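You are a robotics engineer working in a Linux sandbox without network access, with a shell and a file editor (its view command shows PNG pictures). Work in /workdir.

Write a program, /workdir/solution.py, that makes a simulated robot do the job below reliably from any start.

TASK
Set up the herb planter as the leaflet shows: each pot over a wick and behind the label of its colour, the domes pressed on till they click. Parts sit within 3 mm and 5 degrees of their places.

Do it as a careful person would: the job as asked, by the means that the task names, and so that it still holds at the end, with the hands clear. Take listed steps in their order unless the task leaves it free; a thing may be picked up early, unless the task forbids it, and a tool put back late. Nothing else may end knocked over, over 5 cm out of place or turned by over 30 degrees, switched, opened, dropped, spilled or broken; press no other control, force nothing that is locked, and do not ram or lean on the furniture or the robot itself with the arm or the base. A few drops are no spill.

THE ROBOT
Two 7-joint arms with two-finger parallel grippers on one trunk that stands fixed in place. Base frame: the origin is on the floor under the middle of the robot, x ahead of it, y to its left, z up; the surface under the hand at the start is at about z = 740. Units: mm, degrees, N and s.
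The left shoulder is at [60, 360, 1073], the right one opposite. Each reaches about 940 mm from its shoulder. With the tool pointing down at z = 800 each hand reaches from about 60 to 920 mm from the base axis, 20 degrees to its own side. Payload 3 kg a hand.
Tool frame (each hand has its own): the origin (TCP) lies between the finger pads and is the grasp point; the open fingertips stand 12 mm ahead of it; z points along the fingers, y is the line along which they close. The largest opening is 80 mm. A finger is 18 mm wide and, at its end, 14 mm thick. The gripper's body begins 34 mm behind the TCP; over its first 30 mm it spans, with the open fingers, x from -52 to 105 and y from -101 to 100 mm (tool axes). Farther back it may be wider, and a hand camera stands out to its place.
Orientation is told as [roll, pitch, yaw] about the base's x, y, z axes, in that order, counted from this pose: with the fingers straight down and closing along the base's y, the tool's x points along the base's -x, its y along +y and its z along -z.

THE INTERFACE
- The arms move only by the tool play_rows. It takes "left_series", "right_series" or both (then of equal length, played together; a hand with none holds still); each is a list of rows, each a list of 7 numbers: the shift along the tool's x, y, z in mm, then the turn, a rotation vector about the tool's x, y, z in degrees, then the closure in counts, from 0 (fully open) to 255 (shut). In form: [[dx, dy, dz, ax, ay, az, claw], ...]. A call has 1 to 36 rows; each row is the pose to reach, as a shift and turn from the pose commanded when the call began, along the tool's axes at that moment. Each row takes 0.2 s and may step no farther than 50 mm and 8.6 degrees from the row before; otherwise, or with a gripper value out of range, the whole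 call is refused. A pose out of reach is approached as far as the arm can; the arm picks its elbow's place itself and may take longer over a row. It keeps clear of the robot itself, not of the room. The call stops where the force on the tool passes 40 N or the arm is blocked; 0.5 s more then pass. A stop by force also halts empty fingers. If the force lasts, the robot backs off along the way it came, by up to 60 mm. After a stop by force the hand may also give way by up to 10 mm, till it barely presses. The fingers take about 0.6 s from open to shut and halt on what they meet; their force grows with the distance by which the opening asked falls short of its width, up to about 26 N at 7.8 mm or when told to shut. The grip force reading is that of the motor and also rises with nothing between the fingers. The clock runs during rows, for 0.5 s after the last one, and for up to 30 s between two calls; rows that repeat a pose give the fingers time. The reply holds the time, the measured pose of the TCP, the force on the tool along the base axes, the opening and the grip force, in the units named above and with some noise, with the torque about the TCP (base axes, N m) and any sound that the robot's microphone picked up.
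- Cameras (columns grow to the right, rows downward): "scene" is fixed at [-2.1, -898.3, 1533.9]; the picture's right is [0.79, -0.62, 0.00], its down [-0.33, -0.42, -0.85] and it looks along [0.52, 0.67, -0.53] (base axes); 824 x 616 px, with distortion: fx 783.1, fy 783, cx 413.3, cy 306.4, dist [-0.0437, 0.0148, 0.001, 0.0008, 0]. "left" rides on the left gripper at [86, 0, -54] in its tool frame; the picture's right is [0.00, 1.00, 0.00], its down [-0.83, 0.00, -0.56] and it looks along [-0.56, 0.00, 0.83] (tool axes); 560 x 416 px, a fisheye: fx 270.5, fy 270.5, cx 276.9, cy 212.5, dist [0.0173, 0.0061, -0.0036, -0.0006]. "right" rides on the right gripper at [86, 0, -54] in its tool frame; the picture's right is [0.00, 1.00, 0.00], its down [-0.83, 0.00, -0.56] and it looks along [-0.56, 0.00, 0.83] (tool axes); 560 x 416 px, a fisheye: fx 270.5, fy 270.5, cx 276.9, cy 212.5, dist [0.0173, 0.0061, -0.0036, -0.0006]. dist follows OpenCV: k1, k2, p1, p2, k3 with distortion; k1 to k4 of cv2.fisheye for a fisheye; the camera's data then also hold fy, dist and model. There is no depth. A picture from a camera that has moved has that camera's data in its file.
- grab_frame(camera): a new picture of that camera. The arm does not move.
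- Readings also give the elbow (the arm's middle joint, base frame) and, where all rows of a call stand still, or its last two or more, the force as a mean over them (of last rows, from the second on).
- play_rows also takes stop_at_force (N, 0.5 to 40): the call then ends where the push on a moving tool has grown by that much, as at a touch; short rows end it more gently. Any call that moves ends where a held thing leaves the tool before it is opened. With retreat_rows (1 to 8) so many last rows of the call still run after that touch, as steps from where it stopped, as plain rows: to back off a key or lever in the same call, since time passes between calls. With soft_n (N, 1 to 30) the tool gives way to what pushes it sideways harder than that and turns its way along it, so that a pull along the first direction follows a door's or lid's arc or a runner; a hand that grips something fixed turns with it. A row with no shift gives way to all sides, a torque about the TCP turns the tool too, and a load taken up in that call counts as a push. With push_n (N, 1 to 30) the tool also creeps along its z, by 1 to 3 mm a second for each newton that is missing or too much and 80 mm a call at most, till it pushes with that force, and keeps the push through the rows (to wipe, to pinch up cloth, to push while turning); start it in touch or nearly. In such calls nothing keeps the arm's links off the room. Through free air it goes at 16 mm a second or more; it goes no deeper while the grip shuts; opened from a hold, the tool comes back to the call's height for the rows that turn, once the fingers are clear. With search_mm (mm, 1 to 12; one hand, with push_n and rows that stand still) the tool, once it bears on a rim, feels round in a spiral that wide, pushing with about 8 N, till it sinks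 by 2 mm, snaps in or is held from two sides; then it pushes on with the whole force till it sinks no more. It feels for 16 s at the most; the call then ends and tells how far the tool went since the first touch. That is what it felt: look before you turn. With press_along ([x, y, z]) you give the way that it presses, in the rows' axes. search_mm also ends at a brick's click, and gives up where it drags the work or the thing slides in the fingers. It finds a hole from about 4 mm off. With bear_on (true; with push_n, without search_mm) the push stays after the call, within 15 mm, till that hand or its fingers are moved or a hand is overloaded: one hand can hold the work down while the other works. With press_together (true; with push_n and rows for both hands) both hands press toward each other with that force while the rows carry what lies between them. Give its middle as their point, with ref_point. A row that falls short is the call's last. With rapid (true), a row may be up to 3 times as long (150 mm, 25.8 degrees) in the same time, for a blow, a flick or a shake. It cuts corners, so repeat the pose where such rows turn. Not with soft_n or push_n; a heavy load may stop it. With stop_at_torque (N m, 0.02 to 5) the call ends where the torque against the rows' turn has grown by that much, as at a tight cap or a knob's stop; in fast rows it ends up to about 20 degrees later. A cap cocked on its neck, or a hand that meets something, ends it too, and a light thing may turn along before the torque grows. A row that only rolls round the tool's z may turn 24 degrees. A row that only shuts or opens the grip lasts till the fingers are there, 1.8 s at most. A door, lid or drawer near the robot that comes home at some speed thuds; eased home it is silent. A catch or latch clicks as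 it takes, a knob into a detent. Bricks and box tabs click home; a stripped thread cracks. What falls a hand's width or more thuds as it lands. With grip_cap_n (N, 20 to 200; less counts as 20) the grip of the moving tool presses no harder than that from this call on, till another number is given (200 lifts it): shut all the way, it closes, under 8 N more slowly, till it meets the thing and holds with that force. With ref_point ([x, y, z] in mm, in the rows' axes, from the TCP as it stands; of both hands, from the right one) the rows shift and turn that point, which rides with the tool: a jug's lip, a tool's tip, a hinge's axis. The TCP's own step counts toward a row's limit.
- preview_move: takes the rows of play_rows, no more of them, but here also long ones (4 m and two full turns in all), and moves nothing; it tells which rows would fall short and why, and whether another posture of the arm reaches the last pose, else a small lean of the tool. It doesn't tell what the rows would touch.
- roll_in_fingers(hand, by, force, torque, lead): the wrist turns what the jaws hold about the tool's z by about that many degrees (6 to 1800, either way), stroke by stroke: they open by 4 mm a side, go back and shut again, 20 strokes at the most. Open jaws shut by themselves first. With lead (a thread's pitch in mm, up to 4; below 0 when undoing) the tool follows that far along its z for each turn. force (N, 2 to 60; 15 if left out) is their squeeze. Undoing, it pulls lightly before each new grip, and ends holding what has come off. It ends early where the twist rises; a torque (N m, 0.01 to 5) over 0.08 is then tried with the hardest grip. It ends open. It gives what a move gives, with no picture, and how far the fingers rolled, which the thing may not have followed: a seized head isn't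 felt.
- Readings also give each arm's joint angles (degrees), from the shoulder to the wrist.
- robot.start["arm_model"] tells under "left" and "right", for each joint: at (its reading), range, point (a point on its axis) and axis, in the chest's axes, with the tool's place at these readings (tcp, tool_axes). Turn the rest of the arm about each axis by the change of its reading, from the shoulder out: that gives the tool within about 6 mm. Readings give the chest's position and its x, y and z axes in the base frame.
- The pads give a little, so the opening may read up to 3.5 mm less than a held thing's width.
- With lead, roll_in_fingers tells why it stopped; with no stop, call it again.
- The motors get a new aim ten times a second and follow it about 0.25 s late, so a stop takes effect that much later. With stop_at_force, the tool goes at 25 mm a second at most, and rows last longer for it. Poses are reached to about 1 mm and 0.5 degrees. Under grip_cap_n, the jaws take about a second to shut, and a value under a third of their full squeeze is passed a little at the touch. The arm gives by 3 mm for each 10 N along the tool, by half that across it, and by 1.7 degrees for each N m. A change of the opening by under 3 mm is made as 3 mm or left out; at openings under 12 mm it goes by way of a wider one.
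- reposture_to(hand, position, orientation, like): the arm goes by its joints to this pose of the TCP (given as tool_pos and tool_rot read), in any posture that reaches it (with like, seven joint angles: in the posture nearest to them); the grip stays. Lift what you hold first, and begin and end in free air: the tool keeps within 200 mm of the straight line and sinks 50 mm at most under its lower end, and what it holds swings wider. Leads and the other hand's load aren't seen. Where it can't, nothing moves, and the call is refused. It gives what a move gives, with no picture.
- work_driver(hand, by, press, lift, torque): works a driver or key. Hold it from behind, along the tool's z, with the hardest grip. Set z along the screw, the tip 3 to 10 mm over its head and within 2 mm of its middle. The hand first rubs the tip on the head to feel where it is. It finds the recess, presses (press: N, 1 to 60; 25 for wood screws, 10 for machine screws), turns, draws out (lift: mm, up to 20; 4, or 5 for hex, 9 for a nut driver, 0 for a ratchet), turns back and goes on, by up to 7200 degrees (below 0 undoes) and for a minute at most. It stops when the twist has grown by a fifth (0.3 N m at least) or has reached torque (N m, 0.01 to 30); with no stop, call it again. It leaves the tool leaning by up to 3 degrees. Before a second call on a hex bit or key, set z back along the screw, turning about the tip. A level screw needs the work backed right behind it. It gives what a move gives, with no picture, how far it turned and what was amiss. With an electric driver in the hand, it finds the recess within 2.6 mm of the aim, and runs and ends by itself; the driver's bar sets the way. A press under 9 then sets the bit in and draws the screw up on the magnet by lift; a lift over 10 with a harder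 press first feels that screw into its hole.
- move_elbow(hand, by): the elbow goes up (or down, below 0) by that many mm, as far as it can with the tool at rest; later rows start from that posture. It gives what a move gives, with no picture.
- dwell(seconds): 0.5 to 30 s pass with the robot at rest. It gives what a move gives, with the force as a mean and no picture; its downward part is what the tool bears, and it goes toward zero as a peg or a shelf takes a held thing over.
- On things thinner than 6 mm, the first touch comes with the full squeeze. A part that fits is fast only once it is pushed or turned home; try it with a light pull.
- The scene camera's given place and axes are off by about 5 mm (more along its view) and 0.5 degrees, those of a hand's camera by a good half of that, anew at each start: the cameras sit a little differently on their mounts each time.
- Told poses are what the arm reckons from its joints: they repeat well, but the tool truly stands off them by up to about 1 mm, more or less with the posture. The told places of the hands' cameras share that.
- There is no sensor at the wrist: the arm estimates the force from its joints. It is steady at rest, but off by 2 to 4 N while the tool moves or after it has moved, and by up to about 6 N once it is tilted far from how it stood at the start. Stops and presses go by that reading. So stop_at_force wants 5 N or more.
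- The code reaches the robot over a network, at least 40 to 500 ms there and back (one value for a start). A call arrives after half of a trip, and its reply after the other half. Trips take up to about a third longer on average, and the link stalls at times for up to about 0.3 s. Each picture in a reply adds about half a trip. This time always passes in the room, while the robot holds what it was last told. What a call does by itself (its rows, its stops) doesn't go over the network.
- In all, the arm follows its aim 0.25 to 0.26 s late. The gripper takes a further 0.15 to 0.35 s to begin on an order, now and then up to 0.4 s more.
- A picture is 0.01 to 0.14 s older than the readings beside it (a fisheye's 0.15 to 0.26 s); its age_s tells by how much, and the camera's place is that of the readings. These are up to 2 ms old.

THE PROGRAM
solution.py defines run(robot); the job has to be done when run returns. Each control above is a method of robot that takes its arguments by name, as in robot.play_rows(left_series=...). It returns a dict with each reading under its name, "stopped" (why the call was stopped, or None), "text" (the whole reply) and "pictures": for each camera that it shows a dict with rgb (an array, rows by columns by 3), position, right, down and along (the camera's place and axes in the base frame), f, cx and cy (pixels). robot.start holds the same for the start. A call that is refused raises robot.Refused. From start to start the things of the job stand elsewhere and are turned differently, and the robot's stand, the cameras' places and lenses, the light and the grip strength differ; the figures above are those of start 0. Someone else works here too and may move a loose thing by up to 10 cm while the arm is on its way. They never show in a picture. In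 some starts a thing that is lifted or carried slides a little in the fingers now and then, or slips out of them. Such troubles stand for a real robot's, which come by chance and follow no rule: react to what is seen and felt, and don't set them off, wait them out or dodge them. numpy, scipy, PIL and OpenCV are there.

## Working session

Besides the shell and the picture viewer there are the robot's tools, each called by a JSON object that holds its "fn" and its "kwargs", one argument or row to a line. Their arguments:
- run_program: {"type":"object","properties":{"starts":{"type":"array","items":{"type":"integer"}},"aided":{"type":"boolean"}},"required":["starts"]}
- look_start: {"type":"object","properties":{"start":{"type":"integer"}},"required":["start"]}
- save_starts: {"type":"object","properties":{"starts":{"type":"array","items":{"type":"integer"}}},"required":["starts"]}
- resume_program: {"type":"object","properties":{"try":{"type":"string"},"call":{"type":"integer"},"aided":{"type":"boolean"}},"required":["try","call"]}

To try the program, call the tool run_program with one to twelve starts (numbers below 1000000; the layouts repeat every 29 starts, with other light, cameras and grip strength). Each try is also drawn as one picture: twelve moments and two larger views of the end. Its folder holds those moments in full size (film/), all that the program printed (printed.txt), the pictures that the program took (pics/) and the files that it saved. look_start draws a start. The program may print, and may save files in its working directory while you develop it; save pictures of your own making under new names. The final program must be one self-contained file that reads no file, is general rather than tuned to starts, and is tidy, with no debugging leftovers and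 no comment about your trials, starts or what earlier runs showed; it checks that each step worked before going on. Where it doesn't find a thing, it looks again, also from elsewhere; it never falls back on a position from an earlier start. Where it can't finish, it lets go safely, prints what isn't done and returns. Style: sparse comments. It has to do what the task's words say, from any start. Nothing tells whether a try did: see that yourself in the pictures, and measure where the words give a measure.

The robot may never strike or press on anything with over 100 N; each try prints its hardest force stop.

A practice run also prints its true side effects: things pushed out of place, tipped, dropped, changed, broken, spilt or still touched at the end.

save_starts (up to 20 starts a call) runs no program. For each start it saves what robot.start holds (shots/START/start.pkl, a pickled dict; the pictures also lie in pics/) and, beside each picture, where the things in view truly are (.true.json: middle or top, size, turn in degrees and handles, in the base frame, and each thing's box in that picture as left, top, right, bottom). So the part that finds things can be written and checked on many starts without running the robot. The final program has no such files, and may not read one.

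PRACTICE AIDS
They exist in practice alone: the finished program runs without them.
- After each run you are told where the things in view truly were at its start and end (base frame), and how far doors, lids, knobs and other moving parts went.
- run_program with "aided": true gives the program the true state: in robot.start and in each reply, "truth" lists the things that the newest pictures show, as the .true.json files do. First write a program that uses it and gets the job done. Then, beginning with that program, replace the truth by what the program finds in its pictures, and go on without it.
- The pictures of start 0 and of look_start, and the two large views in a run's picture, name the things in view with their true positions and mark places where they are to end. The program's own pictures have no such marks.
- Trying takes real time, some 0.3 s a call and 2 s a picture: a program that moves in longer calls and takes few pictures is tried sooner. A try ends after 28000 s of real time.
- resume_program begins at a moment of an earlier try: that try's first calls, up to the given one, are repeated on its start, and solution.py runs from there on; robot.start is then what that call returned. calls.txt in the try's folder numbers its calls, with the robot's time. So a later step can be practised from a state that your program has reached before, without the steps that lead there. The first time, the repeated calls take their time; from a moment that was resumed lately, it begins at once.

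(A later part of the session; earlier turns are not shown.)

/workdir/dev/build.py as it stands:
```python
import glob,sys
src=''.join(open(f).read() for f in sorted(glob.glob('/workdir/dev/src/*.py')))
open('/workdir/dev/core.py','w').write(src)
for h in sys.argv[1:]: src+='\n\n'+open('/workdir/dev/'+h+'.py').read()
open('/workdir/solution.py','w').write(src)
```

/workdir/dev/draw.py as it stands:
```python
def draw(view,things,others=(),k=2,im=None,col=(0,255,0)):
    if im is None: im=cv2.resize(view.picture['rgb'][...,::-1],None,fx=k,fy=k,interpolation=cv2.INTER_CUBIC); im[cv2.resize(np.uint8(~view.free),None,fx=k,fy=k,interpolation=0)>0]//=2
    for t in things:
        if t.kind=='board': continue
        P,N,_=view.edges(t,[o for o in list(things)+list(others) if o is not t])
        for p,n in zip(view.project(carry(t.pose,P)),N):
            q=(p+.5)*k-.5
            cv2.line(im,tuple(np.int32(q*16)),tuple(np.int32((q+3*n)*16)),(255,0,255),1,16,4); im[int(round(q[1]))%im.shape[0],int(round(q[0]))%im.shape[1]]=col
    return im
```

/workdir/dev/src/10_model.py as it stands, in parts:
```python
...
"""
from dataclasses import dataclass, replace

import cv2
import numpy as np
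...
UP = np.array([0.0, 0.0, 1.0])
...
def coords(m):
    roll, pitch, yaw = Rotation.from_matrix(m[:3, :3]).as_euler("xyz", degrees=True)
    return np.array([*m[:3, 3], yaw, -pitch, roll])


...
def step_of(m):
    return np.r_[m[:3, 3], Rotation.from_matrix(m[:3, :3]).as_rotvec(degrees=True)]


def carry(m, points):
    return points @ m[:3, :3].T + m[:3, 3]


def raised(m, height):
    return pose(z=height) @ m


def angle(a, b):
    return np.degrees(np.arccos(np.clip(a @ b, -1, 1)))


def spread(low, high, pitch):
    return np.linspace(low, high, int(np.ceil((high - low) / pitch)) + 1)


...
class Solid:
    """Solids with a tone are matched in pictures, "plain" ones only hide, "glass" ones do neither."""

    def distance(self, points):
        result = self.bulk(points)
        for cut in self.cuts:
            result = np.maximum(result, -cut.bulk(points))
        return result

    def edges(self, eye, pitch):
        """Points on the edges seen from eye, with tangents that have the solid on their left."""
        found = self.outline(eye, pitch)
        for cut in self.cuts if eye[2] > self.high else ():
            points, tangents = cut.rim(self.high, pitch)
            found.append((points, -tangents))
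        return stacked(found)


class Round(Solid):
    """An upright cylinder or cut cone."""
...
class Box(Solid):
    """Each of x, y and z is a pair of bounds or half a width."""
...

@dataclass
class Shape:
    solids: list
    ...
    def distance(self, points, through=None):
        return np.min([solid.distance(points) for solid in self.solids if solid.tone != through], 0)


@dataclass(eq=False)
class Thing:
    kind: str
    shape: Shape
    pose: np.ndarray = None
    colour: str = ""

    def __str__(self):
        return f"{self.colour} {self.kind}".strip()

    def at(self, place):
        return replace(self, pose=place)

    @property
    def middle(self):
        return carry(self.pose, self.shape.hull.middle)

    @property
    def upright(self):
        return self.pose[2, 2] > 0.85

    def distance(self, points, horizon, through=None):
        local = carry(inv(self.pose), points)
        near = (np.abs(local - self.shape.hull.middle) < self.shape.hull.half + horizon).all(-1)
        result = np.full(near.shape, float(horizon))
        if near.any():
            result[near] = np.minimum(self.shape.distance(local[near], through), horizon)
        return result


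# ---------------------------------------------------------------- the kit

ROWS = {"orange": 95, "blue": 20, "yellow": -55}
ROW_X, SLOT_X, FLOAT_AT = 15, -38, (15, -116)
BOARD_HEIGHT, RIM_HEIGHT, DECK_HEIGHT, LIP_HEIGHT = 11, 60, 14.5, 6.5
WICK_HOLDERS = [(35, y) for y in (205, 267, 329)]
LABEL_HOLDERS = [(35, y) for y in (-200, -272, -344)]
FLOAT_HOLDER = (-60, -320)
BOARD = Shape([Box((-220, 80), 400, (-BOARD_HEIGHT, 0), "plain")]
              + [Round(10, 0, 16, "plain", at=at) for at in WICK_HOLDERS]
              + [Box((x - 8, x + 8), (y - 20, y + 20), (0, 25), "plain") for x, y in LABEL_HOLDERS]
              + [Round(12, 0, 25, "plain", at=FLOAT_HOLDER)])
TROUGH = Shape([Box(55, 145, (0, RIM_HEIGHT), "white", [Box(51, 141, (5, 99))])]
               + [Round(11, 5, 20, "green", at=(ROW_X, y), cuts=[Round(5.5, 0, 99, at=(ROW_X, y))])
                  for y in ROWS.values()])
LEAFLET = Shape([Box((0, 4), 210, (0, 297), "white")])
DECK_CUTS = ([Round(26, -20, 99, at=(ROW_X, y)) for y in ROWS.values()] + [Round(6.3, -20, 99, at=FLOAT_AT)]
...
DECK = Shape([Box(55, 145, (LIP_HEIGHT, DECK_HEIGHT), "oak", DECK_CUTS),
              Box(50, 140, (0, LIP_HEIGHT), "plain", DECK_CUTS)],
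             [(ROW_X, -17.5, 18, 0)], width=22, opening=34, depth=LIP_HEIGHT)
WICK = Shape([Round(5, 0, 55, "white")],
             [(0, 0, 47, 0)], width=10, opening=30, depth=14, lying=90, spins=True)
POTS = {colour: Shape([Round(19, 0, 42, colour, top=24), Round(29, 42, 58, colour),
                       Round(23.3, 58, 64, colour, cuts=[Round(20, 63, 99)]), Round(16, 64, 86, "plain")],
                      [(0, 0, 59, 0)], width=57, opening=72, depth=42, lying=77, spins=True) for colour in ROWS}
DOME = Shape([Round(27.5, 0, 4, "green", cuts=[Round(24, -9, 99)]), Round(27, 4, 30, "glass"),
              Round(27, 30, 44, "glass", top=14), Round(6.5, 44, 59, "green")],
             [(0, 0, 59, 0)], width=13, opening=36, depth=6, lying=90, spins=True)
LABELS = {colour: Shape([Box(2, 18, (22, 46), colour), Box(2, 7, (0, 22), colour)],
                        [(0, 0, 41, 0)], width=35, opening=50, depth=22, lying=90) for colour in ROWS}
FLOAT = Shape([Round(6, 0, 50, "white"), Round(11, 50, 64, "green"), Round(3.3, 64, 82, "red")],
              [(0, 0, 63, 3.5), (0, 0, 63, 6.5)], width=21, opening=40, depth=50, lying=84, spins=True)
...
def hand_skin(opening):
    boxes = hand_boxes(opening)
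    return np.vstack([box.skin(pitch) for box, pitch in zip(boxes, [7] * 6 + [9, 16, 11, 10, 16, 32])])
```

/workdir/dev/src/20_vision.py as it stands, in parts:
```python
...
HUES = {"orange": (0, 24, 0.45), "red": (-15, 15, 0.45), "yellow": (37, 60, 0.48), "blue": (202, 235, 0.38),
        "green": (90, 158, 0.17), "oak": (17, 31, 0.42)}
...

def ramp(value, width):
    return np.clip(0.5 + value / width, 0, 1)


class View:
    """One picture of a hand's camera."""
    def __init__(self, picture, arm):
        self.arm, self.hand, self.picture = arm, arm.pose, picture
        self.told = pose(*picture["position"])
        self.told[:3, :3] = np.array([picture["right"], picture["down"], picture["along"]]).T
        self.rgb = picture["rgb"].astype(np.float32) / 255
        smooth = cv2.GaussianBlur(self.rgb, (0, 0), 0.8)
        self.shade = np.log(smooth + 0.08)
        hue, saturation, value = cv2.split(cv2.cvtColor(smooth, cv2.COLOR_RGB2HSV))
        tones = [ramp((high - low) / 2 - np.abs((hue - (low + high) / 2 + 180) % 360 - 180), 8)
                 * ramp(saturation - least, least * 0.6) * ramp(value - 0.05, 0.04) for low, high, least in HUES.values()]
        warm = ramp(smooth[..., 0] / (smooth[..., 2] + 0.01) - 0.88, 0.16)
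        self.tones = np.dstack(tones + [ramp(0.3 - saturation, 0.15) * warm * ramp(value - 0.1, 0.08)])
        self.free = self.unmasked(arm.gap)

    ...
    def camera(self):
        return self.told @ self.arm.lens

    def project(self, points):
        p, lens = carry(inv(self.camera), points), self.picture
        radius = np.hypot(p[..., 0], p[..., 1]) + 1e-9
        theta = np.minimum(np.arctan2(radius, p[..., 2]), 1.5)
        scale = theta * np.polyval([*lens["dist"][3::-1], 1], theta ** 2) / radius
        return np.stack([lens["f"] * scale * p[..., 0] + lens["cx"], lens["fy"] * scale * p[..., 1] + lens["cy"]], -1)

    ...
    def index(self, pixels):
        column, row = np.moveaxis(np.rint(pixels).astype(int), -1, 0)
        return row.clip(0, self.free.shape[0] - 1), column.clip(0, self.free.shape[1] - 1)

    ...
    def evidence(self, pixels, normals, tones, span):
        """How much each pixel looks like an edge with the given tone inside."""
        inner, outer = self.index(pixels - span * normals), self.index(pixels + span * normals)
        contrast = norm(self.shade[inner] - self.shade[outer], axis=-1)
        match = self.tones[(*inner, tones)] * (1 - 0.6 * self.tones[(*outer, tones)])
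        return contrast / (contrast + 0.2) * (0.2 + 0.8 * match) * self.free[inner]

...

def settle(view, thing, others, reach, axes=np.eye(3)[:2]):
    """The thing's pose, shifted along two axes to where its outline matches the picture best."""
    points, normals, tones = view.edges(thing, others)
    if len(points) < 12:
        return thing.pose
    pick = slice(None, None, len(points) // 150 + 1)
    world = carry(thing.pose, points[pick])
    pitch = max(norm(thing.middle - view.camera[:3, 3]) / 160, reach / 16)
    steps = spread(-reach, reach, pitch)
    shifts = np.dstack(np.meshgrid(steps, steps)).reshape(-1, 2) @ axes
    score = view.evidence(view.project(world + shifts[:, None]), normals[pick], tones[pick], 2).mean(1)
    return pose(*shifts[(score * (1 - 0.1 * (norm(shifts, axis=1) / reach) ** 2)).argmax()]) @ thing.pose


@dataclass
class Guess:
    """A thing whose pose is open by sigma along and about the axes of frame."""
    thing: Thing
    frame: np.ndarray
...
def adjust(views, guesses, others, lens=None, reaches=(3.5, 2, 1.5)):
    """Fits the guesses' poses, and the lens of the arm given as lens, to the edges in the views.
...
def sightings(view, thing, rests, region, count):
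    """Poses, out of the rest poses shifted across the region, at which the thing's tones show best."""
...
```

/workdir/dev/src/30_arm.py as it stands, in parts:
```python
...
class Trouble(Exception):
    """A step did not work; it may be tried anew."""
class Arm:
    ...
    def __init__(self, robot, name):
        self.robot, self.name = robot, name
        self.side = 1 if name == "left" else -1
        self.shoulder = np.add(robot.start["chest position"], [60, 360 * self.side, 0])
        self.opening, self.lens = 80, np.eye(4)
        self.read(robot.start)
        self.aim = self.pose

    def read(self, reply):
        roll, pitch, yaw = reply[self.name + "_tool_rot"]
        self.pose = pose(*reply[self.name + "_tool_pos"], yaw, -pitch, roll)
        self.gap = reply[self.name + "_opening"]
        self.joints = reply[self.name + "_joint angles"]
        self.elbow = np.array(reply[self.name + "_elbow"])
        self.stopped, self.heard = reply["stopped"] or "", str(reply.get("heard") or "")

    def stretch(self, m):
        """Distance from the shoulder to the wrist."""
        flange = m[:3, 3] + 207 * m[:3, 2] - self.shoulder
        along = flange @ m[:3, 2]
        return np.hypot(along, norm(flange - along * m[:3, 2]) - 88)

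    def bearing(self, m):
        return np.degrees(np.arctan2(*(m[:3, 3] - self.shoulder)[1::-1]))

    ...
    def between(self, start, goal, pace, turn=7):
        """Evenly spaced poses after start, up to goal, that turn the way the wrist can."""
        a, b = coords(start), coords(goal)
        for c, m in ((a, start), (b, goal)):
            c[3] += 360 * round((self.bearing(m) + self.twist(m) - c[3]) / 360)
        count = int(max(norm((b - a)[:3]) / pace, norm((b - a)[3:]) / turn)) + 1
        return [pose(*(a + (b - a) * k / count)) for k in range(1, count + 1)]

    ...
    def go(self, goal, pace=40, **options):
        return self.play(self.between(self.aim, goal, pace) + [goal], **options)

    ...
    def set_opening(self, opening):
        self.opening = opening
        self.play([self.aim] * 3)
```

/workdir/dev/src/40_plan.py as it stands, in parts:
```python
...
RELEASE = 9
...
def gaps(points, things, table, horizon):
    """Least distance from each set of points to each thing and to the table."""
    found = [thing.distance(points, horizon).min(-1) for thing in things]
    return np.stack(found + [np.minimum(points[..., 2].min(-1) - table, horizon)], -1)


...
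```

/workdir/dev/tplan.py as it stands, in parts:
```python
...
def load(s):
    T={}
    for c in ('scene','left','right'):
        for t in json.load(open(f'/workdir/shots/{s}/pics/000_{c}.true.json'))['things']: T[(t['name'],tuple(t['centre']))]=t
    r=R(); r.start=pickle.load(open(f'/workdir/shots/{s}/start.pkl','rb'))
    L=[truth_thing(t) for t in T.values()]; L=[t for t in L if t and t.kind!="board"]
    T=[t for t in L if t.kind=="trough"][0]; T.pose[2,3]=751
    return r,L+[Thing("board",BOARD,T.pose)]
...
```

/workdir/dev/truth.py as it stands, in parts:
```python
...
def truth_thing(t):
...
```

View /tmp/a.png

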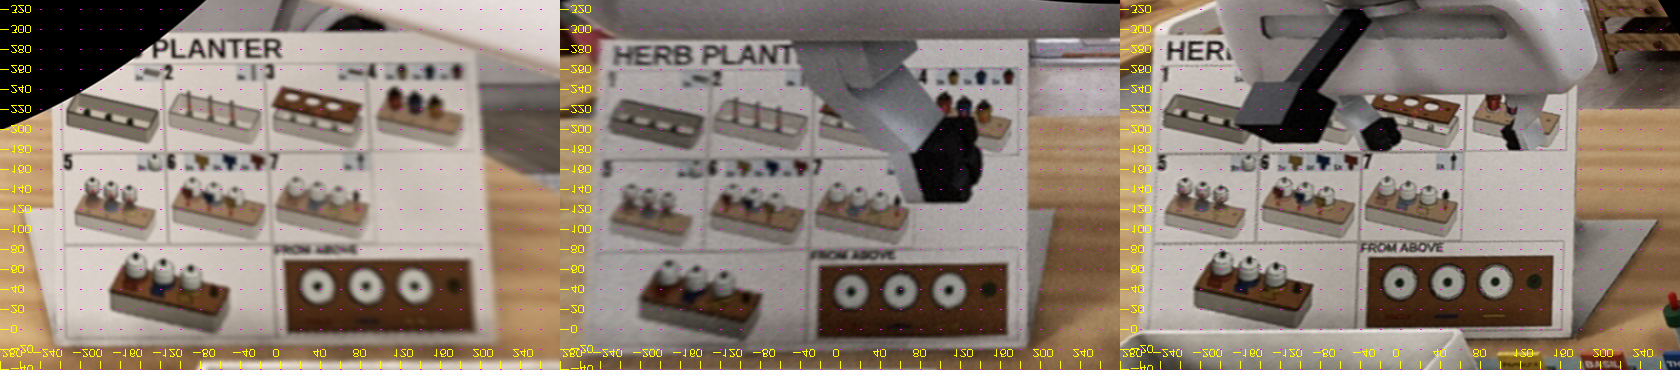

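```bash
cd /workdir/dev/src
python3 - <<'EOF'
p='10_model.py'; s=open(p).read()
s=s.replace('''LEAFLET = Shape([Box((0, 4), 210, (0, 297), "white")])''','''LEAFLET = Shape([Box((0, 0.2), 210, (0, 297), "white"), Box((-0.2, 0), (-190, -3), (12, 83), "oak"),
                 Box((1, 170), 210, (0, 297), "glass")])''')
s=s.replace('''Round(6, 0, 50, "white")''','''Round(6, 0, 50, "pale")''')
s=s.replace('''    pose: np.ndarray = None
    colour: str = ""
''','''    pose: np.ndarray = None
    colour: str = ""
    seat: "Seat" = None
''')
s=s.replace('''

# ---------------------------------------------------------------- the kit
''','''

@dataclass(eq=False)
class Seat:
    kind: str
    base: Thing
    offset: np.ndarray
    colour: str = ""

    @property
    def pose(self):
        return self.base.pose @ self.offset

    def takes(self, part):
        return part.kind == self.kind and part.colour in ("", self.colour)


# ---------------------------------------------------------------- the kit
''')
open(p,'w').write(s)
p='20_vision.py'; s=open(p).read()
a=s.index("HUES ="); b=s.index("def ramp")
s=s[:a]+'''HUES = {"orange": (2, 21, 0.42), "red": (-15, 14, 0.45), "yellow": (38, 62, 0.44), "blue": (207, 236, 0.4),
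        "green": (95, 170, 0.2), "oak": (19, 31, 0.38)}
TONES = [*HUES, "pale", "white"]


'''+s[b:]
s=s.replace('''astype(np.float32) / 255
''','''* np.float32(arm.balance / 255)
''').replace('picture["rgb"].* np','picture["rgb"] * np')
s=s.replace('''        warm = ramp(smooth[..., 0] / (smooth[..., 2] + 0.01) - 0.88, 0.16)
        self.tones = np.dstack(tones + [ramp(0.3 - saturation, 0.15) * warm * ramp(value - 0.1, 0.08)])
''','''        pale = ramp(0.27 - saturation, 0.15) * ramp(value - 0.07, 0.06)
        self.tones = np.dstack(tones + [pale, pale * ramp(smooth[..., 0] / (smooth[..., 2] + 1e-3) - 0.91, 0.12)])
''')
a=s.index("def settle"); b=s.index("@dataclass\nclass Guess")
s=s[:a]+'''def settle(view, thing, others, reach, axes=np.eye(3)[:2]):
    """Shifts the thing along two axes to where its outline matches best; returns the match and that pose."""
    points, normals, tones = view.edges(thing, others)
    if len(points) < 12:
        return 0, thing.pose
    pick = slice(None, None, len(points) // 150 + 1)
    world = carry(thing.pose, points[pick])
    pixel = np.median(norm(world - view.camera[:3, 3], axis=1)) / view.picture["f"]
    pitch = max(1.6 * pixel, reach / 18)
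    steps = spread(-reach, reach, pitch)
    shifts = np.dstack(np.meshgrid(steps, steps)).reshape(-1, 2) @ axes
    span = max(2, 0.7 * pitch / pixel)
    score = view.evidence(view.project(world + shifts[:, None]), normals[pick], tones[pick], span).mean(1)
    best = (score * (1 - 0.1 * (norm(shifts, axis=1) / reach) ** 2)).argmax()
    return score[best], pose(*shifts[best]) @ thing.pose


'''+s[b:]
open(p,'w').write(s)
p='30_arm.py'; s=open(p).read()
s=s.replace("        self.opening, self.lens = 80, np.eye(4)\n","        self.opening = 80\n        self.lens, self.balance = np.eye(4), np.ones(3)\n        self.load = self.hold = None\n")
open(p,'w').write(s)
EOF
cat > 35_scene.py <<'EOF'


# ---------------------------------------------------------------- knowing where things are

SURE = 0.45  # match from which a thing counts as seen


def resting(shape, tilt):
    """The pose of a shape that rests on z = 0 with that tilt."""
    tipped = pose(lean=-tilt)
    return raised(tipped, -carry(tipped, shape.skin)[:, 2].min())


class Scene:
    def __init__(self, robot):
        self.robot = robot
        self.arms = [Arm(robot, "left"), Arm(robot, "right")]
        self.trough, self.board = Thing("trough", TROUGH), Thing("board", BOARD)
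        self.leaflet, self.deck = Thing("leaflet", LEAFLET), Thing("deck", DECK)
        self.pots = {colour: Thing("pot", POTS[colour], colour=colour) for colour in ROWS}
        self.parts = [*(Thing("wick", WICK) for _ in ROWS), self.deck, *self.pots.values(),
                      *(Thing("dome", DOME) for _ in ROWS),
                      *(Thing("label", LABELS[colour], colour=colour) for colour in ROWS), Thing("float", FLOAT)]
        self.holders = [*(Seat("wick", self.board, pose(*at)) for at in WICK_HOLDERS),
                        *(Seat("label", self.board, pose(*at, 3)) for at in LABEL_HOLDERS),
                        Seat("float", self.board, pose(*FLOAT_HOLDER))]
        rows = list(ROWS.items())
        self.seats = [*(Seat("wick", self.trough, pose(ROW_X, y, 6), colour) for colour, y in rows[::-1]),
                      Seat("deck", self.trough, pose(z=RIM_HEIGHT - LIP_HEIGHT)),
                      *(Seat("pot", self.deck, pose(ROW_X, y, DECK_HEIGHT - 42), colour) for colour, y in rows[::-1]),
                      *(Seat("dome", self.pots[colour], pose(z=58), colour) for colour in ROWS),
                      *(Seat("label", self.deck, pose(SLOT_X, y, DECK_HEIGHT - 22), colour) for colour, y in rows),
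                      Seat("float", self.deck, pose(*FLOAT_AT, DECK_HEIGHT - 50))]

    @property
    def level(self):
        return self.board.pose[2, 3]

    def others(self, *leave):
        things = [self.board, self.trough, self.leaflet, *self.parts]
        return [thing for thing in things if thing.pose is not None and thing not in leave]

    def occupant(self, seat):
        return next((part for part in self.parts if part.seat is seat), None)

    def floor(self, point):
        above_board = self.board.distance(np.array([[*point[:2], self.level - 1]]), 1)[0] < 0
        return self.level - BOARD_HEIGHT * (not above_board)

    def look(self, arm):
        if arm.load:
            arm.load.pose = arm.pose @ arm.hold
        return View(self.robot.grab_frame(camera=arm.name)["pictures"][arm.name], arm)

    def fit(self, views, thing, sigma, frame=None, **options):
        frame = pose(*thing.middle) if frame is None else frame
        return adjust(views, [Guess(thing, frame, sigma)], self.others(thing), **options)[0]

    def match_loose(self, view, thing, reach):
        """Fits a thing that stands or lies free, starting from its present pose."""
        thing.pose = settle(view, thing, self.others(thing), reach)[1]
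        tilt = 1.5 if thing is self.deck else 0.1
        turn = 0.01 if thing.shape.spins and thing.upright else 8
        score = self.fit([view], thing, (5, 5, 6, tilt, tilt, turn), reaches=(5, 3, 2))
        skin = carry(thing.pose, thing.shape.skin)
        sink = skin[:, 2].min() - max(self.floor(point) for point in (thing.middle, skin[skin[:, 2].argmin()]))
        if score and abs(sink) < 7:
            sight = thing.middle - view.camera[:3, 3]
            thing.pose = pose(*sight * -sink / min(sight[2], -20)) @ thing.pose
            score = self.fit([view], thing, (5, 5, 0.1, tilt, tilt, turn), reaches=(2, 1.5))
        return score

    def match_seated(self, view, thing):
        thing.pose = settle(view, thing, self.others(thing), 4, np.array([view.hand[:3, 1], UP]))[1]
        turn = 0.01 if thing.shape.spins else 2
        return self.fit([view], thing, (1, 1, 3, 2, 2, turn), frame=thing.pose)

    def confirm(self, view, thing, reach=16):
        """Tells whether the thing is still there, or None if the view can't; refines its pose."""
        before = thing.pose
        if len(view.edges(thing, self.others(thing))[0]) < 20:
            return None
        score = self.match_seated(view, thing) if thing.seat else self.match_loose(view, thing, reach)
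        if (score or 0) < SURE:
            thing.pose = before
        return (score or 0) >= SURE

    def distinct(self, thing):
        """Whether the thing's pose leaves room for all that is already known."""
        core = carry(thing.pose, thing.shape.skin)
        return all(np.mean(other.distance(core, 3) < (2 if other.shape is thing.shape else -3)) < 0.25
                   for other in self.others(thing))

    def best_of(self, thing, trials):
        """Leaves the thing as the best of the trials found it, or without a pose."""
        best = SURE, None, None
        for score in trials:
            if score and score > best[0] and self.distinct(thing):
                best = score, thing.pose, thing.seat
                if score > 0.7:
                    break
        _, thing.pose, thing.seat = best
        return thing.pose is not None

    def spot(self, view, part):
        """Seeks a part in one view: in the seats of its kind, then standing, then lying."""
        def trials():
            for seat in self.holders + self.seats:
                if seat.kind == part.kind and seat.base.pose is not None and self.occupant(seat) in (None, part):
                    part.pose, part.seat = seat.pose, seat
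                    yield self.match_seated(view, part) if self.may_sit(part, seat) else None
            part.seat = None
            x, y = self.trough.pose[:2, 3]
            region = (x - 330, x + 230), (max(y - 620, view.hand[1, 3] - 480), min(y + 620, view.hand[1, 3] + 480))
            tilts = [0] * (part.kind not in ("wick", "label")) + [part.shape.lying] * bool(part.shape.lying)
            for tilt in tilts:
                yaws = [0] if part.shape.spins and not tilt else range(0, 360, 3 if part is self.deck else 12)
                rest = raised(resting(part.shape, tilt), self.level)
                for place in sightings(view, part, [(rest, yaws)], region, 6):
                    part.pose = raised(place, self.floor(part.at(place).middle) - self.level)
                    if self.distinct(part):
                        yield self.match_loose(view, part, 12)
        return self.best_of(part, trials())

    def may_sit(self, part, seat):
        return seat.base in (self.board, self.trough) or seat.base.seat in self.seats

    def spot_trough(self, view, level):
        def trials():
            rests = [(pose(z=level), range(-45, 46, 3))]
            for self.trough.pose in sightings(view, self.trough, rests, ((350, 1000), (-450, 450)), 4):
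                self.trough.pose = settle(view, self.trough, [], 12)[1]
                yield self.fit([view], self.trough, (5, 5, 1, 0.01, 0.01, 3), reaches=(6, 3, 2))
        return self.best_of(self.trough, trials())

    def spot_leaflet(self, view):
        """Seeks the leaflet, which leans back behind the trough."""
        def trials():
            starts = [self.board.pose @ pose(135, 0, -BOARD_HEIGHT, yaw, -27) for yaw in range(-15, 16, 3)]
            matches = [settle(view, self.leaflet.at(start), self.others(self.leaflet), 90) for start in starts]
            for _, self.leaflet.pose in sorted(matches, key=lambda match: -match[0])[:3]:
                yield self.fit([view], self.leaflet, (9, 9, 0.1, 0.01, 0.5, 3), frame=pose(*self.leaflet.pose[:3, 3]),
                               reaches=(7, 4, 2))
        return self.best_of(self.leaflet, trials())

    def balance(self, view):
        """Sets the camera's white by the trough."""
        at = view.index(view.project(carry(self.trough.pose, Box(45, 135, (59, 60)).skin(5))))
        if view.free[at].sum() > 100:
            white = np.median(view.picture["rgb"][at][view.free[at]], 0) + 1
            view.arm.balance = white.mean() / white
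EOF
cd /workdir; cat > dev/tv3.py <<'EOF'
from tplan import *
exec(open('/workdir/dev/draw.py').read())
np.set_printoptions(precision=1,suppress=True,linewidth=200)
LOG=[]
_bo=Scene.best_of
def bo(self,thing,trials):
    sc=[]
    def g():
        for x in trials: sc.append(round(x or 0,2)); yield x
    r=_bo(self,thing,g()); LOG.append(sc); return r
Scene.best_of=bo
ims=[]
for s in map(int,sys.argv[1:]):
    r,L=load(s); S=Scene(r); t0=time.time(); out=[]
    def err(t):
        if t.pose is None: return '%s NONE %s'%(t,LOG[-1])
        c=[x for x in L if x.kind==t.kind and x.colour==t.colour]
        if not c: return '%s %s %s'%(t,coords(inv(S.board.pose)@t.pose)[[0,1,3,4]],LOG[-1])
        x=min(c,key=lambda x:norm(x.middle-t.middle)); e=norm(x.middle-t.middle); a=angle(x.pose[:3,2],t.pose[:3,2])
        if not t.shape.spins: a=max(a,angle(x.pose[:3,0],t.pose[:3,0]))
        return '%s:%.0f/%.2f'%(t.kind[:2],e,max(LOG[-1]))+(' BAD%.0f %s'%(a,LOG[-1]) if e>10 or a>8 else '')
    V=[View(r.start['pictures'][a.name],a) for a in S.arms]
    any(S.spot_trough(v,751) for v in V[::-1]); out.append(err(S.trough)); S.board.pose=S.trough.pose
    for v in V: S.balance(v)
    V=[View(r.start['pictures'][a.name],a) for a in S.arms]
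    for p in [S.deck]+[p for p in S.parts if p is not S.deck]:
        any(S.spot(v,p) for v in (V if p.kind in('wick','pot','deck') else V[::-1])); out.append(err(p))
    any(S.spot_leaflet(v) for v in V[::-1]); out.append(err(S.leaflet))
    print(s,'%.0fs'%(time.time()-t0),' '.join(out),flush=True)
    ims.append(np.hstack([draw(v,S.others(),k=1.5) for v in V]))
cv2.imwrite('/tmp/a.png',np.vstack(ims[:2]))
EOF
python3 dev/build.py; python3 dev/tv3.py 6 21
```

```text
6 15s tr:7/0.85 de:4/0.88 wi:6/0.79 wi:39/0.74 BAD90 [np.float64(0.63), np.float64(0.66), np.float64(0.26), np.float64(0.26), np.float64(0.38), np.float64(0.74)] wi:314/0.91 BAD90 [np.float64(0.63), np.float64(0.66), np.float64(0.26), np.float64(0.26), np.float64(0.38), 0, np.float64(0.6), np.float64(0.5), np.float64(0.52), np.float64(0.91)] po:7/0.69 po:6/0.75 po:4/0.85 do:25/0.64 BAD90 [0, 0, 0, np.float64(0.34), np.float64(0.35), np.float64(0.37), np.float64(0.18), np.float64(0.2), np.float64(0.2), np.float64(0.19), np.float64(0.14), np.float64(0.58), np.float64(0.2), np.float64(0.64), np.float64(0.19)] do:25/0.58 BAD90 [0, 0, 0, np.float64(0.34), np.float64(0.35), np.float64(0.37), np.float64(0.18), np.float64(0.2), np.float64(0.2), np.float64(0.19), np.float64(0.14), np.float64(0.58), np.float64(0.2), np.float64(0.16)] do:170/0.50 BAD0 [0, 0, 0, np.float64(0.38), np.float64(0.3), np.float64(0.28), np.float64(0.41), np.float64(0.5), 0, np.float64(0.35), np.float64(0.34), np.float64(0.27), np.float64(0.24), np.float64(0.35), np.float64(0.19)] la:7/0.48 la:6/0.95 yellow label NONE [np.float64(0.63), 0, 0, 0, 0, 0, 0, np.float64(0.18), 0, 0] fl:7/0.82 leaflet [162.5  21.3 -10.  -27.5] [np.float64(0.8)]
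21 9s tr:7/0.70 de:3/0.92 wi:4/0.93 wi:285/0.93 BAD90 [np.float64(0.93), np.float64(0.61), np.float64(0.38), np.float64(0.33), np.float64(0.38), np.float64(0.5), np.float64(0.59), np.float64(0.45), np.float64(0.13), np.float64(0.9)] wi:336/0.94 BAD90 [np.float64(0.93), np.float64(0.61), np.float64(0.38), np.float64(0.33), np.float64(0.38), np.float64(0.5), np.float64(0.59), np.float64(0.45), np.float64(0.13), np.float64(0.94), np.float64(0.93)] po:3/0.81 po:3/0.87 po:3/0.90 do:151/0.78 BAD0 [0, 0, 0, np.float64(0.47), np.float64(0.45), np.float64(0.47), np.float64(0.22), np.float64(0.78)] do:281/0.78 BAD0 [0, 0, 0, np.float64(0.47), np.float64(0.45), np.float64(0.47), np.float64(0.22), np.float64(0.78)] do:4/0.47 la:79/0.88 BAD90 [np.float64(0.34), np.float64(0.88), np.float64(0.34), 0, 0, 0, np.float64(0.6), np.float64(0.52), np.float64(0.4), np.float64(0.59), np.float64(0.22), np.float64(0.33)] la:12/0.87 BAD1 [np.float64(0.25), np.float64(0.34), np.float64(0.87)] la:49/0.85 BAD90 [np.float64(0.62), np.float64(0.34), 0, 0, 0, np.float64(0.85)] fl:9/0.69 leaflet [132.2 -10.2   7.6 -26.9] [np.float64(0.88)]
```

```bash
cd /workdir/dev/src
cat >> 35_scene.py <<'EOF'

    def calibrate(self, arm, views):
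        """Finds how the camera sits on its hand from views of the trough and the deck."""
        guesses = [Guess(self.trough, self.trough.pose, (6, 6, 1, 0.1, 0.1, 1))]
        if self.deck.pose is not None:
            guesses.append(Guess(self.deck, self.deck.pose, (6, 6, 2, 0.5, 0.5, 1)))
        adjust(views, guesses, [], lens=arm, reaches=(7, 4, 3, 2, 1.5))
        self.board.pose = self.trough.pose

    def check_hold(self, view):
        """Measures how the part lies in the fingers."""
        arm, part = view.arm, view.arm.load
        expected = part.pose
        part.pose = settle(view, part, self.others(part), 10, view.hand[:3, [0, 2]].T)[1]
        score = self.fit([view], part, (1.5, 0.4, 1.5, 0.5, 3, 0.01 if part.shape.spins else 1), frame=view.hand)
        if (score or 0) < SURE * 0.7:
            part.pose = expected
        arm.hold = inv(view.hand) @ part.pose

    def sight_seat(self, view, seat):
        """Refines the pose of what a seat belongs to, by its edges near the seat."""
        base, before = seat.base, seat.base.pose
        if base is self.board:
            return
        guess = Guess(base, seat.pose, (1.5, 1.5, 0.3, 0.1, 0.1, 0.1), None if seat.kind == "deck" else carry(seat.pose, UP * 30))
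        if (adjust([view], [guess], self.others(base))[0] or 0) < SURE:
            base.pose = before
EOF
cat > 50_job.py <<'EOF'


# ---------------------------------------------------------------- the job

def levelled(part):
    """The part's pose without the slight tilt of its seat or of a measurement."""
    x, y, z, yaw, lean, roll = coords(part.pose)
    return pose(x, y, z, yaw) if part.upright else part.pose


def hover_height(hand):
    """How far above its aim the hand must be for its camera to look down on it."""
    return 50 + 1.3 * max(0, coords(hand)[4])


class Job(Scene):

    # ------------------------------------------------------------ getting about

    def route(self, arm, goal):
        """Up, across and down, as low as is safe."""
        points, pace = hand_skin(arm.opening)[::2], 45
        if arm.load:
            points, pace = np.vstack([points, carry(arm.hold, arm.load.shape.skin[::2])]), 30
        things, start = self.others(arm.load), arm.aim
        far = norm((goal - start)[:2, 3]) > 40
        for height in np.arange(min(start[2, 3], goal[2, 3]), self.level + 290, 12):
            first, last = (raised(m, max(0, height - m[2, 3])) for m in (start, goal))
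            across = arm.between(first, last, pace)
            swept = np.array([carry(m, points) for m in [first] + arm.between(first, last, 15, 5)])
            if gaps(swept, things, self.level + 75 * far, 25).min() > 20 * far + 2:
                break
        up = arm.between(start, first, pace) + [first] if first[2, 3] > start[2, 3] else []
        down = [last] + arm.between(last, goal, pace * 0.7) if last[2, 3] > goal[2, 3] else []
        return up + across + down + [goal]

    def travel(self, arm, goal):
        for other in self.arms:
            if other is not arm:
                self.park(other)
        if not arm.play(self.route(arm, goal)):
            raise Trouble(f"the {arm.name} hand did not get there ({arm.stopped or 'fell short'})")

    def park(self, arm):
        spot = pose(*arm.shoulder[:2] + [430, 210 * arm.side], self.level + 270, 25 * arm.side)
        if norm((spot - arm.aim)[:3, 3]) > 30:
            arm.play(self.route(arm, spot))

    def station(self, arm, x, y, height, twist=0, lean=0):
        """A pose to look from, at that place over the board or as near to it as the arm reaches."""
        point = carry(self.board.pose, np.array([x, y, height]))
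        while True:
            place = pose(*point, arm.bearing(pose(*point)) + twist, lean)
            if arm.stretch(place) < arm.REACH - 15:
                return place
            point[:2] += 0.02 * (arm.shoulder - point)[:2]

    def look_from(self, arm, *station):
        self.travel(arm, self.station(arm, *station))
        return self.look(arm)

    # ------------------------------------------------------------ finding things

    def orient(self):
        views = [View(self.robot.start["pictures"][arm.name], arm) for arm in self.arms[::-1]]
        self.board.pose = pose(650, 0, TABLE + BOARD_HEIGHT)
        stations = ((arm, x, 120 * arm.side, 300) for x in (-80, 40) for arm in self.arms)
        more = (self.look_from(*station) for station in stations)
        if not any(self.spot_trough(view, self.level) for view in chain(views, more)):
            raise Trouble("the trough is not to be seen")
        self.board.pose = self.trough.pose
        self.leaflet.pose = self.board.pose @ pose(115, 0, -BOARD_HEIGHT, lean=-27)
        for arm in self.arms:
            views = []
            for x, y, *rest in ((-70, 60, 250, 0, 0), (-60, 90, 190, -45 * arm.side, 15),
                                (-60, 20, 180, 80 * arm.side, -10), (-90, 0, 160, 25 * arm.side, -12)):
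                view = self.look_from(arm, x, y * arm.side, *rest)
                if not views:
                    self.balance(view)
                    view = View(view.picture, arm)
                    if self.deck.pose is None:
                        self.spot(view, self.deck)
                views.append(view)
            self.calibrate(arm, views)
            overview = self.look_from(arm, -50, 280 * arm.side, 250)
            for part in self.parts:
                if part.pose is None and (part.kind in ("wick", "pot")) == (arm.side > 0):
                    self.spot(overview, part)
        assumed = self.leaflet.pose
        if not any(self.spot_leaflet(view) for view in (overview, views[0])):
            self.leaflet.pose = assumed

    def find(self, parts):
        """Looks for the parts whose places are not known, from one place after another."""
        for x, y in ((-50, 250), (-70, 0), (60, 300), (-170, 250), (-50, 470)):
            for arm in self.arms if parts[0].kind in ("wick", "deck", "pot") else self.arms[::-1]:
                if all(part.pose is not None for part in parts):
                    return
                view = self.look_from(arm, x, y * arm.side, 250)
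                for part in parts:
                    if part.pose is None:
                        self.spot(view, part)

    def watch(self, view, part):
        """Makes sure that the part and its loose neighbours are where they were."""
        before = part.middle
        if not self.confirm(view, part):
            if not self.spot(view, part) or norm(part.middle - before) > 8:
                raise Trouble(f"the {part} is not where it was")
        if norm(part.middle - before) > 12:
            raise Trouble(f"the {part} has moved")

    # ------------------------------------------------------------ handling

    def pick(self, part, plan):
        arm = plan.arm
        arm.opening = part.shape.opening
        hand = levelled(part) @ plan.grip
        self.travel(arm, raised(hand, hover_height(hand)))
        self.watch(self.look(arm), part)
        arm.go(raised(levelled(part) @ plan.grip, 24), pace=15)
        self.watch(self.look(arm), part)
        hand = levelled(part) @ plan.grip
        arm.go(raised(hand, 20))
        if not arm.go(hand, pace=5, stop_at_force=9):
            raise Trouble(f"the hand met something on its way to the {part}")
        arm.set_opening(0)
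        if abs(arm.gap - part.shape.width) > 3:
            raise Trouble(f"the fingers closed to {arm.gap} mm on the {part}")
        arm.load, arm.hold, part.seat = part, inv(plan.grip), None
        arm.play([raised(hand, z) for z in (1.5, 4, 8, 14, 22, 32, 44, 56, 64, 66, 66)])
        self.inspect_load(arm)

    def inspect_load(self, arm):
        part = arm.load
        if abs(arm.gap - part.shape.width) > 4:
            raise Trouble(f"the {part} slipped out of the fingers")
        view = self.look(arm)
        self.check_hold(view)
        return view

    def put(self, plan, seat):
        arm, part = plan.arm, plan.arm.load
        offset = inv(seat.pose) @ plan.goal

        def hand(height):
            return raised(seat.pose @ offset @ inv(arm.hold), height)

        depth = part.shape.depth
        self.travel(arm, hand(depth + hover_height(hand(0)) - 15))
        self.sight_seat(self.inspect_load(arm), seat)
        for shift in ((0, 0), (0, 0), (1.2, 0), (-1.2, 0), (0, 1.2), (0, -1.2)):
            arm.go(hand(depth + 10), pace=10)
            self.inspect_load(arm)
            arm.go(pose(*shift) @ hand(depth + 6))
            if self.press(arm, pose(*shift) @ hand(0)):
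                break
        else:
            raise Trouble(f"the {part} does not go home")
        part.pose, part.seat = seat.pose @ offset, seat
        self.let_go(arm)

    def press(self, arm, home):
        """Lowers the load till it bears; tells whether it is home then."""
        part = arm.load
        for force in (20, 28, 36) if part.kind == "dome" else (8, 14, 22):
            arm.go(raised(home, -1 - force / 3), pace=3, stop_at_force=force)
            short = arm.pose[2, 3] - home[2, 3]
            if part.kind == "dome":
                if "snap" in arm.heard:
                    return True
            elif short < 1.5:
                return True
            if short > part.shape.depth - 2.5:
                return False
        return False

    def let_go(self, arm):
        part, arm.load = arm.load, None
        arm.set_opening(part.shape.width + RELEASE)
        arm.go(raised(arm.aim, hover_height(arm.aim)), pace=12)

    def recover(self, arm):
        if arm.load:
            arm.load.pose = arm.load.seat = None
            self.let_go(arm)
        else:
            if arm.opening == 0:
                arm.set_opening(min(80, arm.gap + 12))
            arm.go(raised(arm.aim, max(0, self.level + 130 - arm.aim[2, 3])), pace=12)

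    def plans(self, part, start, goal, without=None):
        return plans(self.arms, part, start, goal, self.others(part, without), self.level - BOARD_HEIGHT)

    def fill(self, seat):
        parts = [part for part in self.parts if seat.takes(part) and part.seat not in self.seats]
        self.find(parts)
        options = [(plan, part) for part in parts if part.pose is not None
                   for plan in self.plans(part, levelled(part), seat.pose)[:1]]
        if not options:
            raise Trouble(f"no way to bring a {seat.kind} to its place")
        plan, part = min(options, key=lambda option: option[0].cost)
        try:
            self.pick(part, plan)
            self.put(plan, seat)
            self.confirm(self.look(plan.arm), part)
        except Trouble:
            self.recover(plan.arm)
            raise

    def run(self):
        self.orient()
        self.find(self.parts)
        for seat in self.seats:
            for attempt in range(4):
                try:
                    self.fill(seat)
                    break
                except Trouble as trouble:
                    print(f"{seat.colour} {seat.kind}: {trouble}".strip())
        for arm in self.arms:
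            self.park(arm)


def run(robot):
    Job(robot).run()
EOF
python3 - <<'EOF'
p='10_model.py'; s=open(p).read()
s=s.replace("from dataclasses import dataclass, replace\n","from dataclasses import dataclass, replace\nfrom itertools import chain\n")
s=s.replace('ROWS = {"orange"','TABLE = 740\nROWS = {"orange"')
open(p,'w').write(s)
EOF
cd /workdir
cat > dev/log.py <<'EOF'
import pickle,time,sys,traceback
np.set_printoptions(precision=1,suppress=True,linewidth=220)
DBG={'views':[],'n':0,'t':0,'truth':None,'trace':[]}
def tr(*a): DBG['trace'].append('%3d %5.0f '%(DBG['n'],DBG['t'])+' '.join(str(x) for x in a))
class Spy:
    def __init__(s,r): s.r=r; s.start=r.start; s.Refused=r.Refused; DBG['truth']=r.start.get('truth')
    def __getattr__(s,n):
        def f(**k):
            x=getattr(s.r,n)(**k); DBG['n']+=1; DBG['t']=x.get('t',DBG['t']); DBG['last']=x
            if n=='grab_frame': DBG['truth']=x.get('truth')
            return x
        return f
_play=Arm.play
def play(self,path,**o):
    ok=_play(self,path,**o); c=sys._getframe(1); c=c.f_back if c.f_code.co_name in('go','set_opening') else c
    tr('   ',self.name[0],c.f_code.co_name,len(path),coords(path[-1]),'miss',(self.pose-path[-1])[:3,3],'gap',self.gap,'F',np.array(DBG['last'][self.name+'_ft_force']),'q',np.int32(self.joints),'OK' if ok else 'STOP '+self.stopped[:60],self.heard)
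    return ok
Arm.play=play
_look=Scene.look
def look(self,arm):
    v=_look(self,arm); f=sys._getframe(1); tag=f.f_code.co_name+'<'+f.f_back.f_code.co_name
    st=[(t.kind,t.colour,None if t.pose is None else t.pose.copy(),None if t.seat is None else (self.holders+self.seats).index(t.seat) if t.seat in self.holders+self.seats else -1) for t in [self.board,self.trough,self.leaflet]+self.parts]
    p=dict(v.picture); p['rgb']=cv2.imencode('.png',p['rgb'])[1]
    part=f.f_locals.get('part')
    DBG['views'].append(dict(tag=tag,n=DBG['n'],arm=arm.name,pic=p,pose=arm.pose,gap=arm.gap,truth=DBG['truth'],state=st,lens=arm.lens,balance=arm.balance,load=self.parts.index(arm.load) if arm.load else None,hold=arm.hold,part=self.parts.index(part) if part in self.parts else None))
    tr('LOOK',len(DBG['views'])-1,tag,arm.name)
    return v
Scene.look=look
_pick=Job.pick
def pick(self,part,plan):
    tr('PICK',part,plan.arm.name,'cost %.1f'%plan.cost,coords(part.pose),'grip',coords(plan.grip)); return _pick(self,part,plan)
Job.pick=pick
_print=print
def print(*a): tr('PRINT',*a); _print('[%d]'%DBG['n'],*a)
def run(robot):
    t0=time.process_time()
    try: Job(Spy(robot)).run()
    except Exception: _print(traceback.format_exc()[-900:])
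    finally:
        _print('calls',DBG['n'],'views',len(DBG['views']),'t',DBG['t'],'cpu %.0f'%(time.process_time()-t0))
        pickle.dump(DBG['views'],open('views.pkl','wb')); open('trace.txt','w').write('\n'.join(DBG['trace']))
EOF
cat > dev/aid.py <<'EOF'
def TT(kind,colour=None): return [t for t in map(truth_thing,DBG['truth']) if t and t.kind==kind and colour in(None,t.colour)]
def spot_trough(self,view,level):
    self.trough.pose=TT('trough')[0].pose; self.trough.pose[2,3]=751; return True
def spot(self,view,part):
    old=part.pose
    c=[t for t in TT(part.kind,part.colour) if all(o.kind!=part.kind or norm(o.middle-t.middle)>9 for o in self.others(part))]
    part.pose=part.seat=None
    if not c: return False
    t=c[0] if old is None else min(c,key=lambda t:norm(t.pose-old))
    part.pose=t.pose
    for s in self.holders:
        if s.kind==part.kind and norm((s.pose-t.pose)[:3,3])<4: part.seat=s
    tr('SPOT',part,coords(part.pose)); return True
def confirm(self,view,thing,reach=16):
    c=[t for t in TT(thing.kind,thing.colour) if norm(t.middle-thing.middle)<16]
    if not c: tr('GONE',thing); return False
    tr('CONF',thing,'d',c[0].middle-thing.middle,'tilt %.0f'%angle(c[0].pose[:3,2],UP),'relT',coords(inv(self.trough.pose)@c[0].pose))
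    m=c[0].pose
    if thing.shape.spins and thing.upright: m=pose(*m[:3,3],coords(thing.pose)[3])
    thing.pose=m; return True
def check_hold(self,view):
    arm,part=view.arm,view.arm.load
    c=[(t,truth_thing(t)) for t in DBG['truth']]; c=[(t,x) for t,x in c if x and x.kind==part.kind and x.colour==part.colour]
    if not c: return
    t,x=min(c,key=lambda a:norm(a[1].middle-part.middle)); d=x.middle-part.middle
    tr('HOLD',part,'d(hand)',view.hand[:3,:3].T@d,'tilt',t['tilt'],'yaw',t['yaw'],'gap',arm.gap)
    if norm(d)>1.6 and norm(d)<20 and part.upright: _print('  slide',part,DBG['n'],view.hand[:3,:3].T@d,t['tilt']); part.pose=pose(*d)@part.pose; arm.hold=inv(view.hand)@part.pose
_cal=Scene.calibrate
def calibrate(self,arm,views):
    keep=[t.pose for t in(self.trough,self.deck)]; _cal(self,arm,views)
    tr('CAL',step_of(arm.lens).round(2).tolist(),[coords(inv(k)@t.pose).round(2).tolist() for k,t in zip(keep,(self.trough,self.deck))])
    self.trough.pose,self.deck.pose=keep; self.board.pose=keep[0]
Scene.spot_trough=spot_trough; Scene.spot=spot; Scene.confirm=confirm; Scene.check_hold=check_hold; Scene.sight_seat=lambda *a:None; Scene.calibrate=calibrate
EOF
python3 dev/build.py truth log aid; python3 -c "import solution"
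```

```text
(no output)
```

{"fn": "run_program", "kwargs": {
  "starts": [5],
  "aided": true
}}

```text
start 5: the program ran to its end; ended at 479 s after 293 calls; force stops 0; side effects: none; picture: runs/006_start5/film.png
truly, at the start (base frame, mm): wick stick middle [675.0, 210.0, 778.0], turned -90.0 degrees; wick stick middle [675.0, 272.0, 778.0], turned -90.0 degrees; wick stick middle [675.0, 334.0, 778.0], turned -90.0 degrees; oak deck middle [490.0, 5.0, 758.0], turned -90.0 degrees; orange herb pot middle [530.0, 325.0, 794.0], turned -90.0 degrees; blue herb pot middle [580.0, 225.0, 794.0], turned -90.0 degrees; yellow herb pot middle [480.0, 230.0, 794.0], turned -90.0 degrees; basil label middle [675.0, -267.0, 777.0], turned -90.0 degrees; thyme label middle [675.0, -339.0, 777.0], turned -90.0 degrees; parsley label middle [675.0, -195.0, 777.0], turned -90.0 degrees; level float middle [726.0, -311.0, 781.0], turned -178.0 degrees; clear dome middle [480.0, -215.0, 780.0], turned -90.0 degrees; clear dome middle [564.0, -198.0, 780.0], turned 171.0 degrees; clear dome middle [480.0, -315.0, 780.0], turned -90.0 degrees; herb planter board middle [570.0, 5.0, 758.0], turned -90.0 degrees; planter trough middle [640.0, 5.0, 781.0], turned -90.0 degrees
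truly, at the end (base frame, mm): oak deck middle [640.0, 6.0, 811.0], turned -90.0 degrees; orange herb pot middle [655.0, 101.0, 820.0], turned -110.0 degrees; blue herb pot middle [656.0, 25.0, 820.0], turned -114.0 degrees; yellow herb pot middle [655.0, -50.0, 820.0], turned -110.0 degrees; basil label middle [602.0, 102.0, 820.0], turned -90.0 degrees; thyme label middle [603.0, 26.0, 820.0], turned -90.0 degrees; parsley label middle [603.0, -49.0, 820.0], turned -90.0 degrees; level float middle [656.0, -109.0, 810.0], turned 150.0 degrees; clear dome middle [655.0, -50.0, 865.0], turned -79.0 degrees; clear dome middle [655.0, 101.0, 865.0], turned -170.0 degrees; clear dome middle [656.0, 25.0, 865.0], turned -60.0 degrees
  slide deck 87 [0.4 0.2 1.7] 0
  slide blue pot 126 [1.4 0.5 0.8] 0
  slide dome 163 [1.1 0.7 1.2] 0
  slide dome 179 [-1.1  0.6 -1.9] 0
[218] orange label: the orange label slipped out of the fingers
  slide blue label 251 [-1.2  0.4  1.2] 0
calls 293 views 97 t 479.1 cpu 28
```

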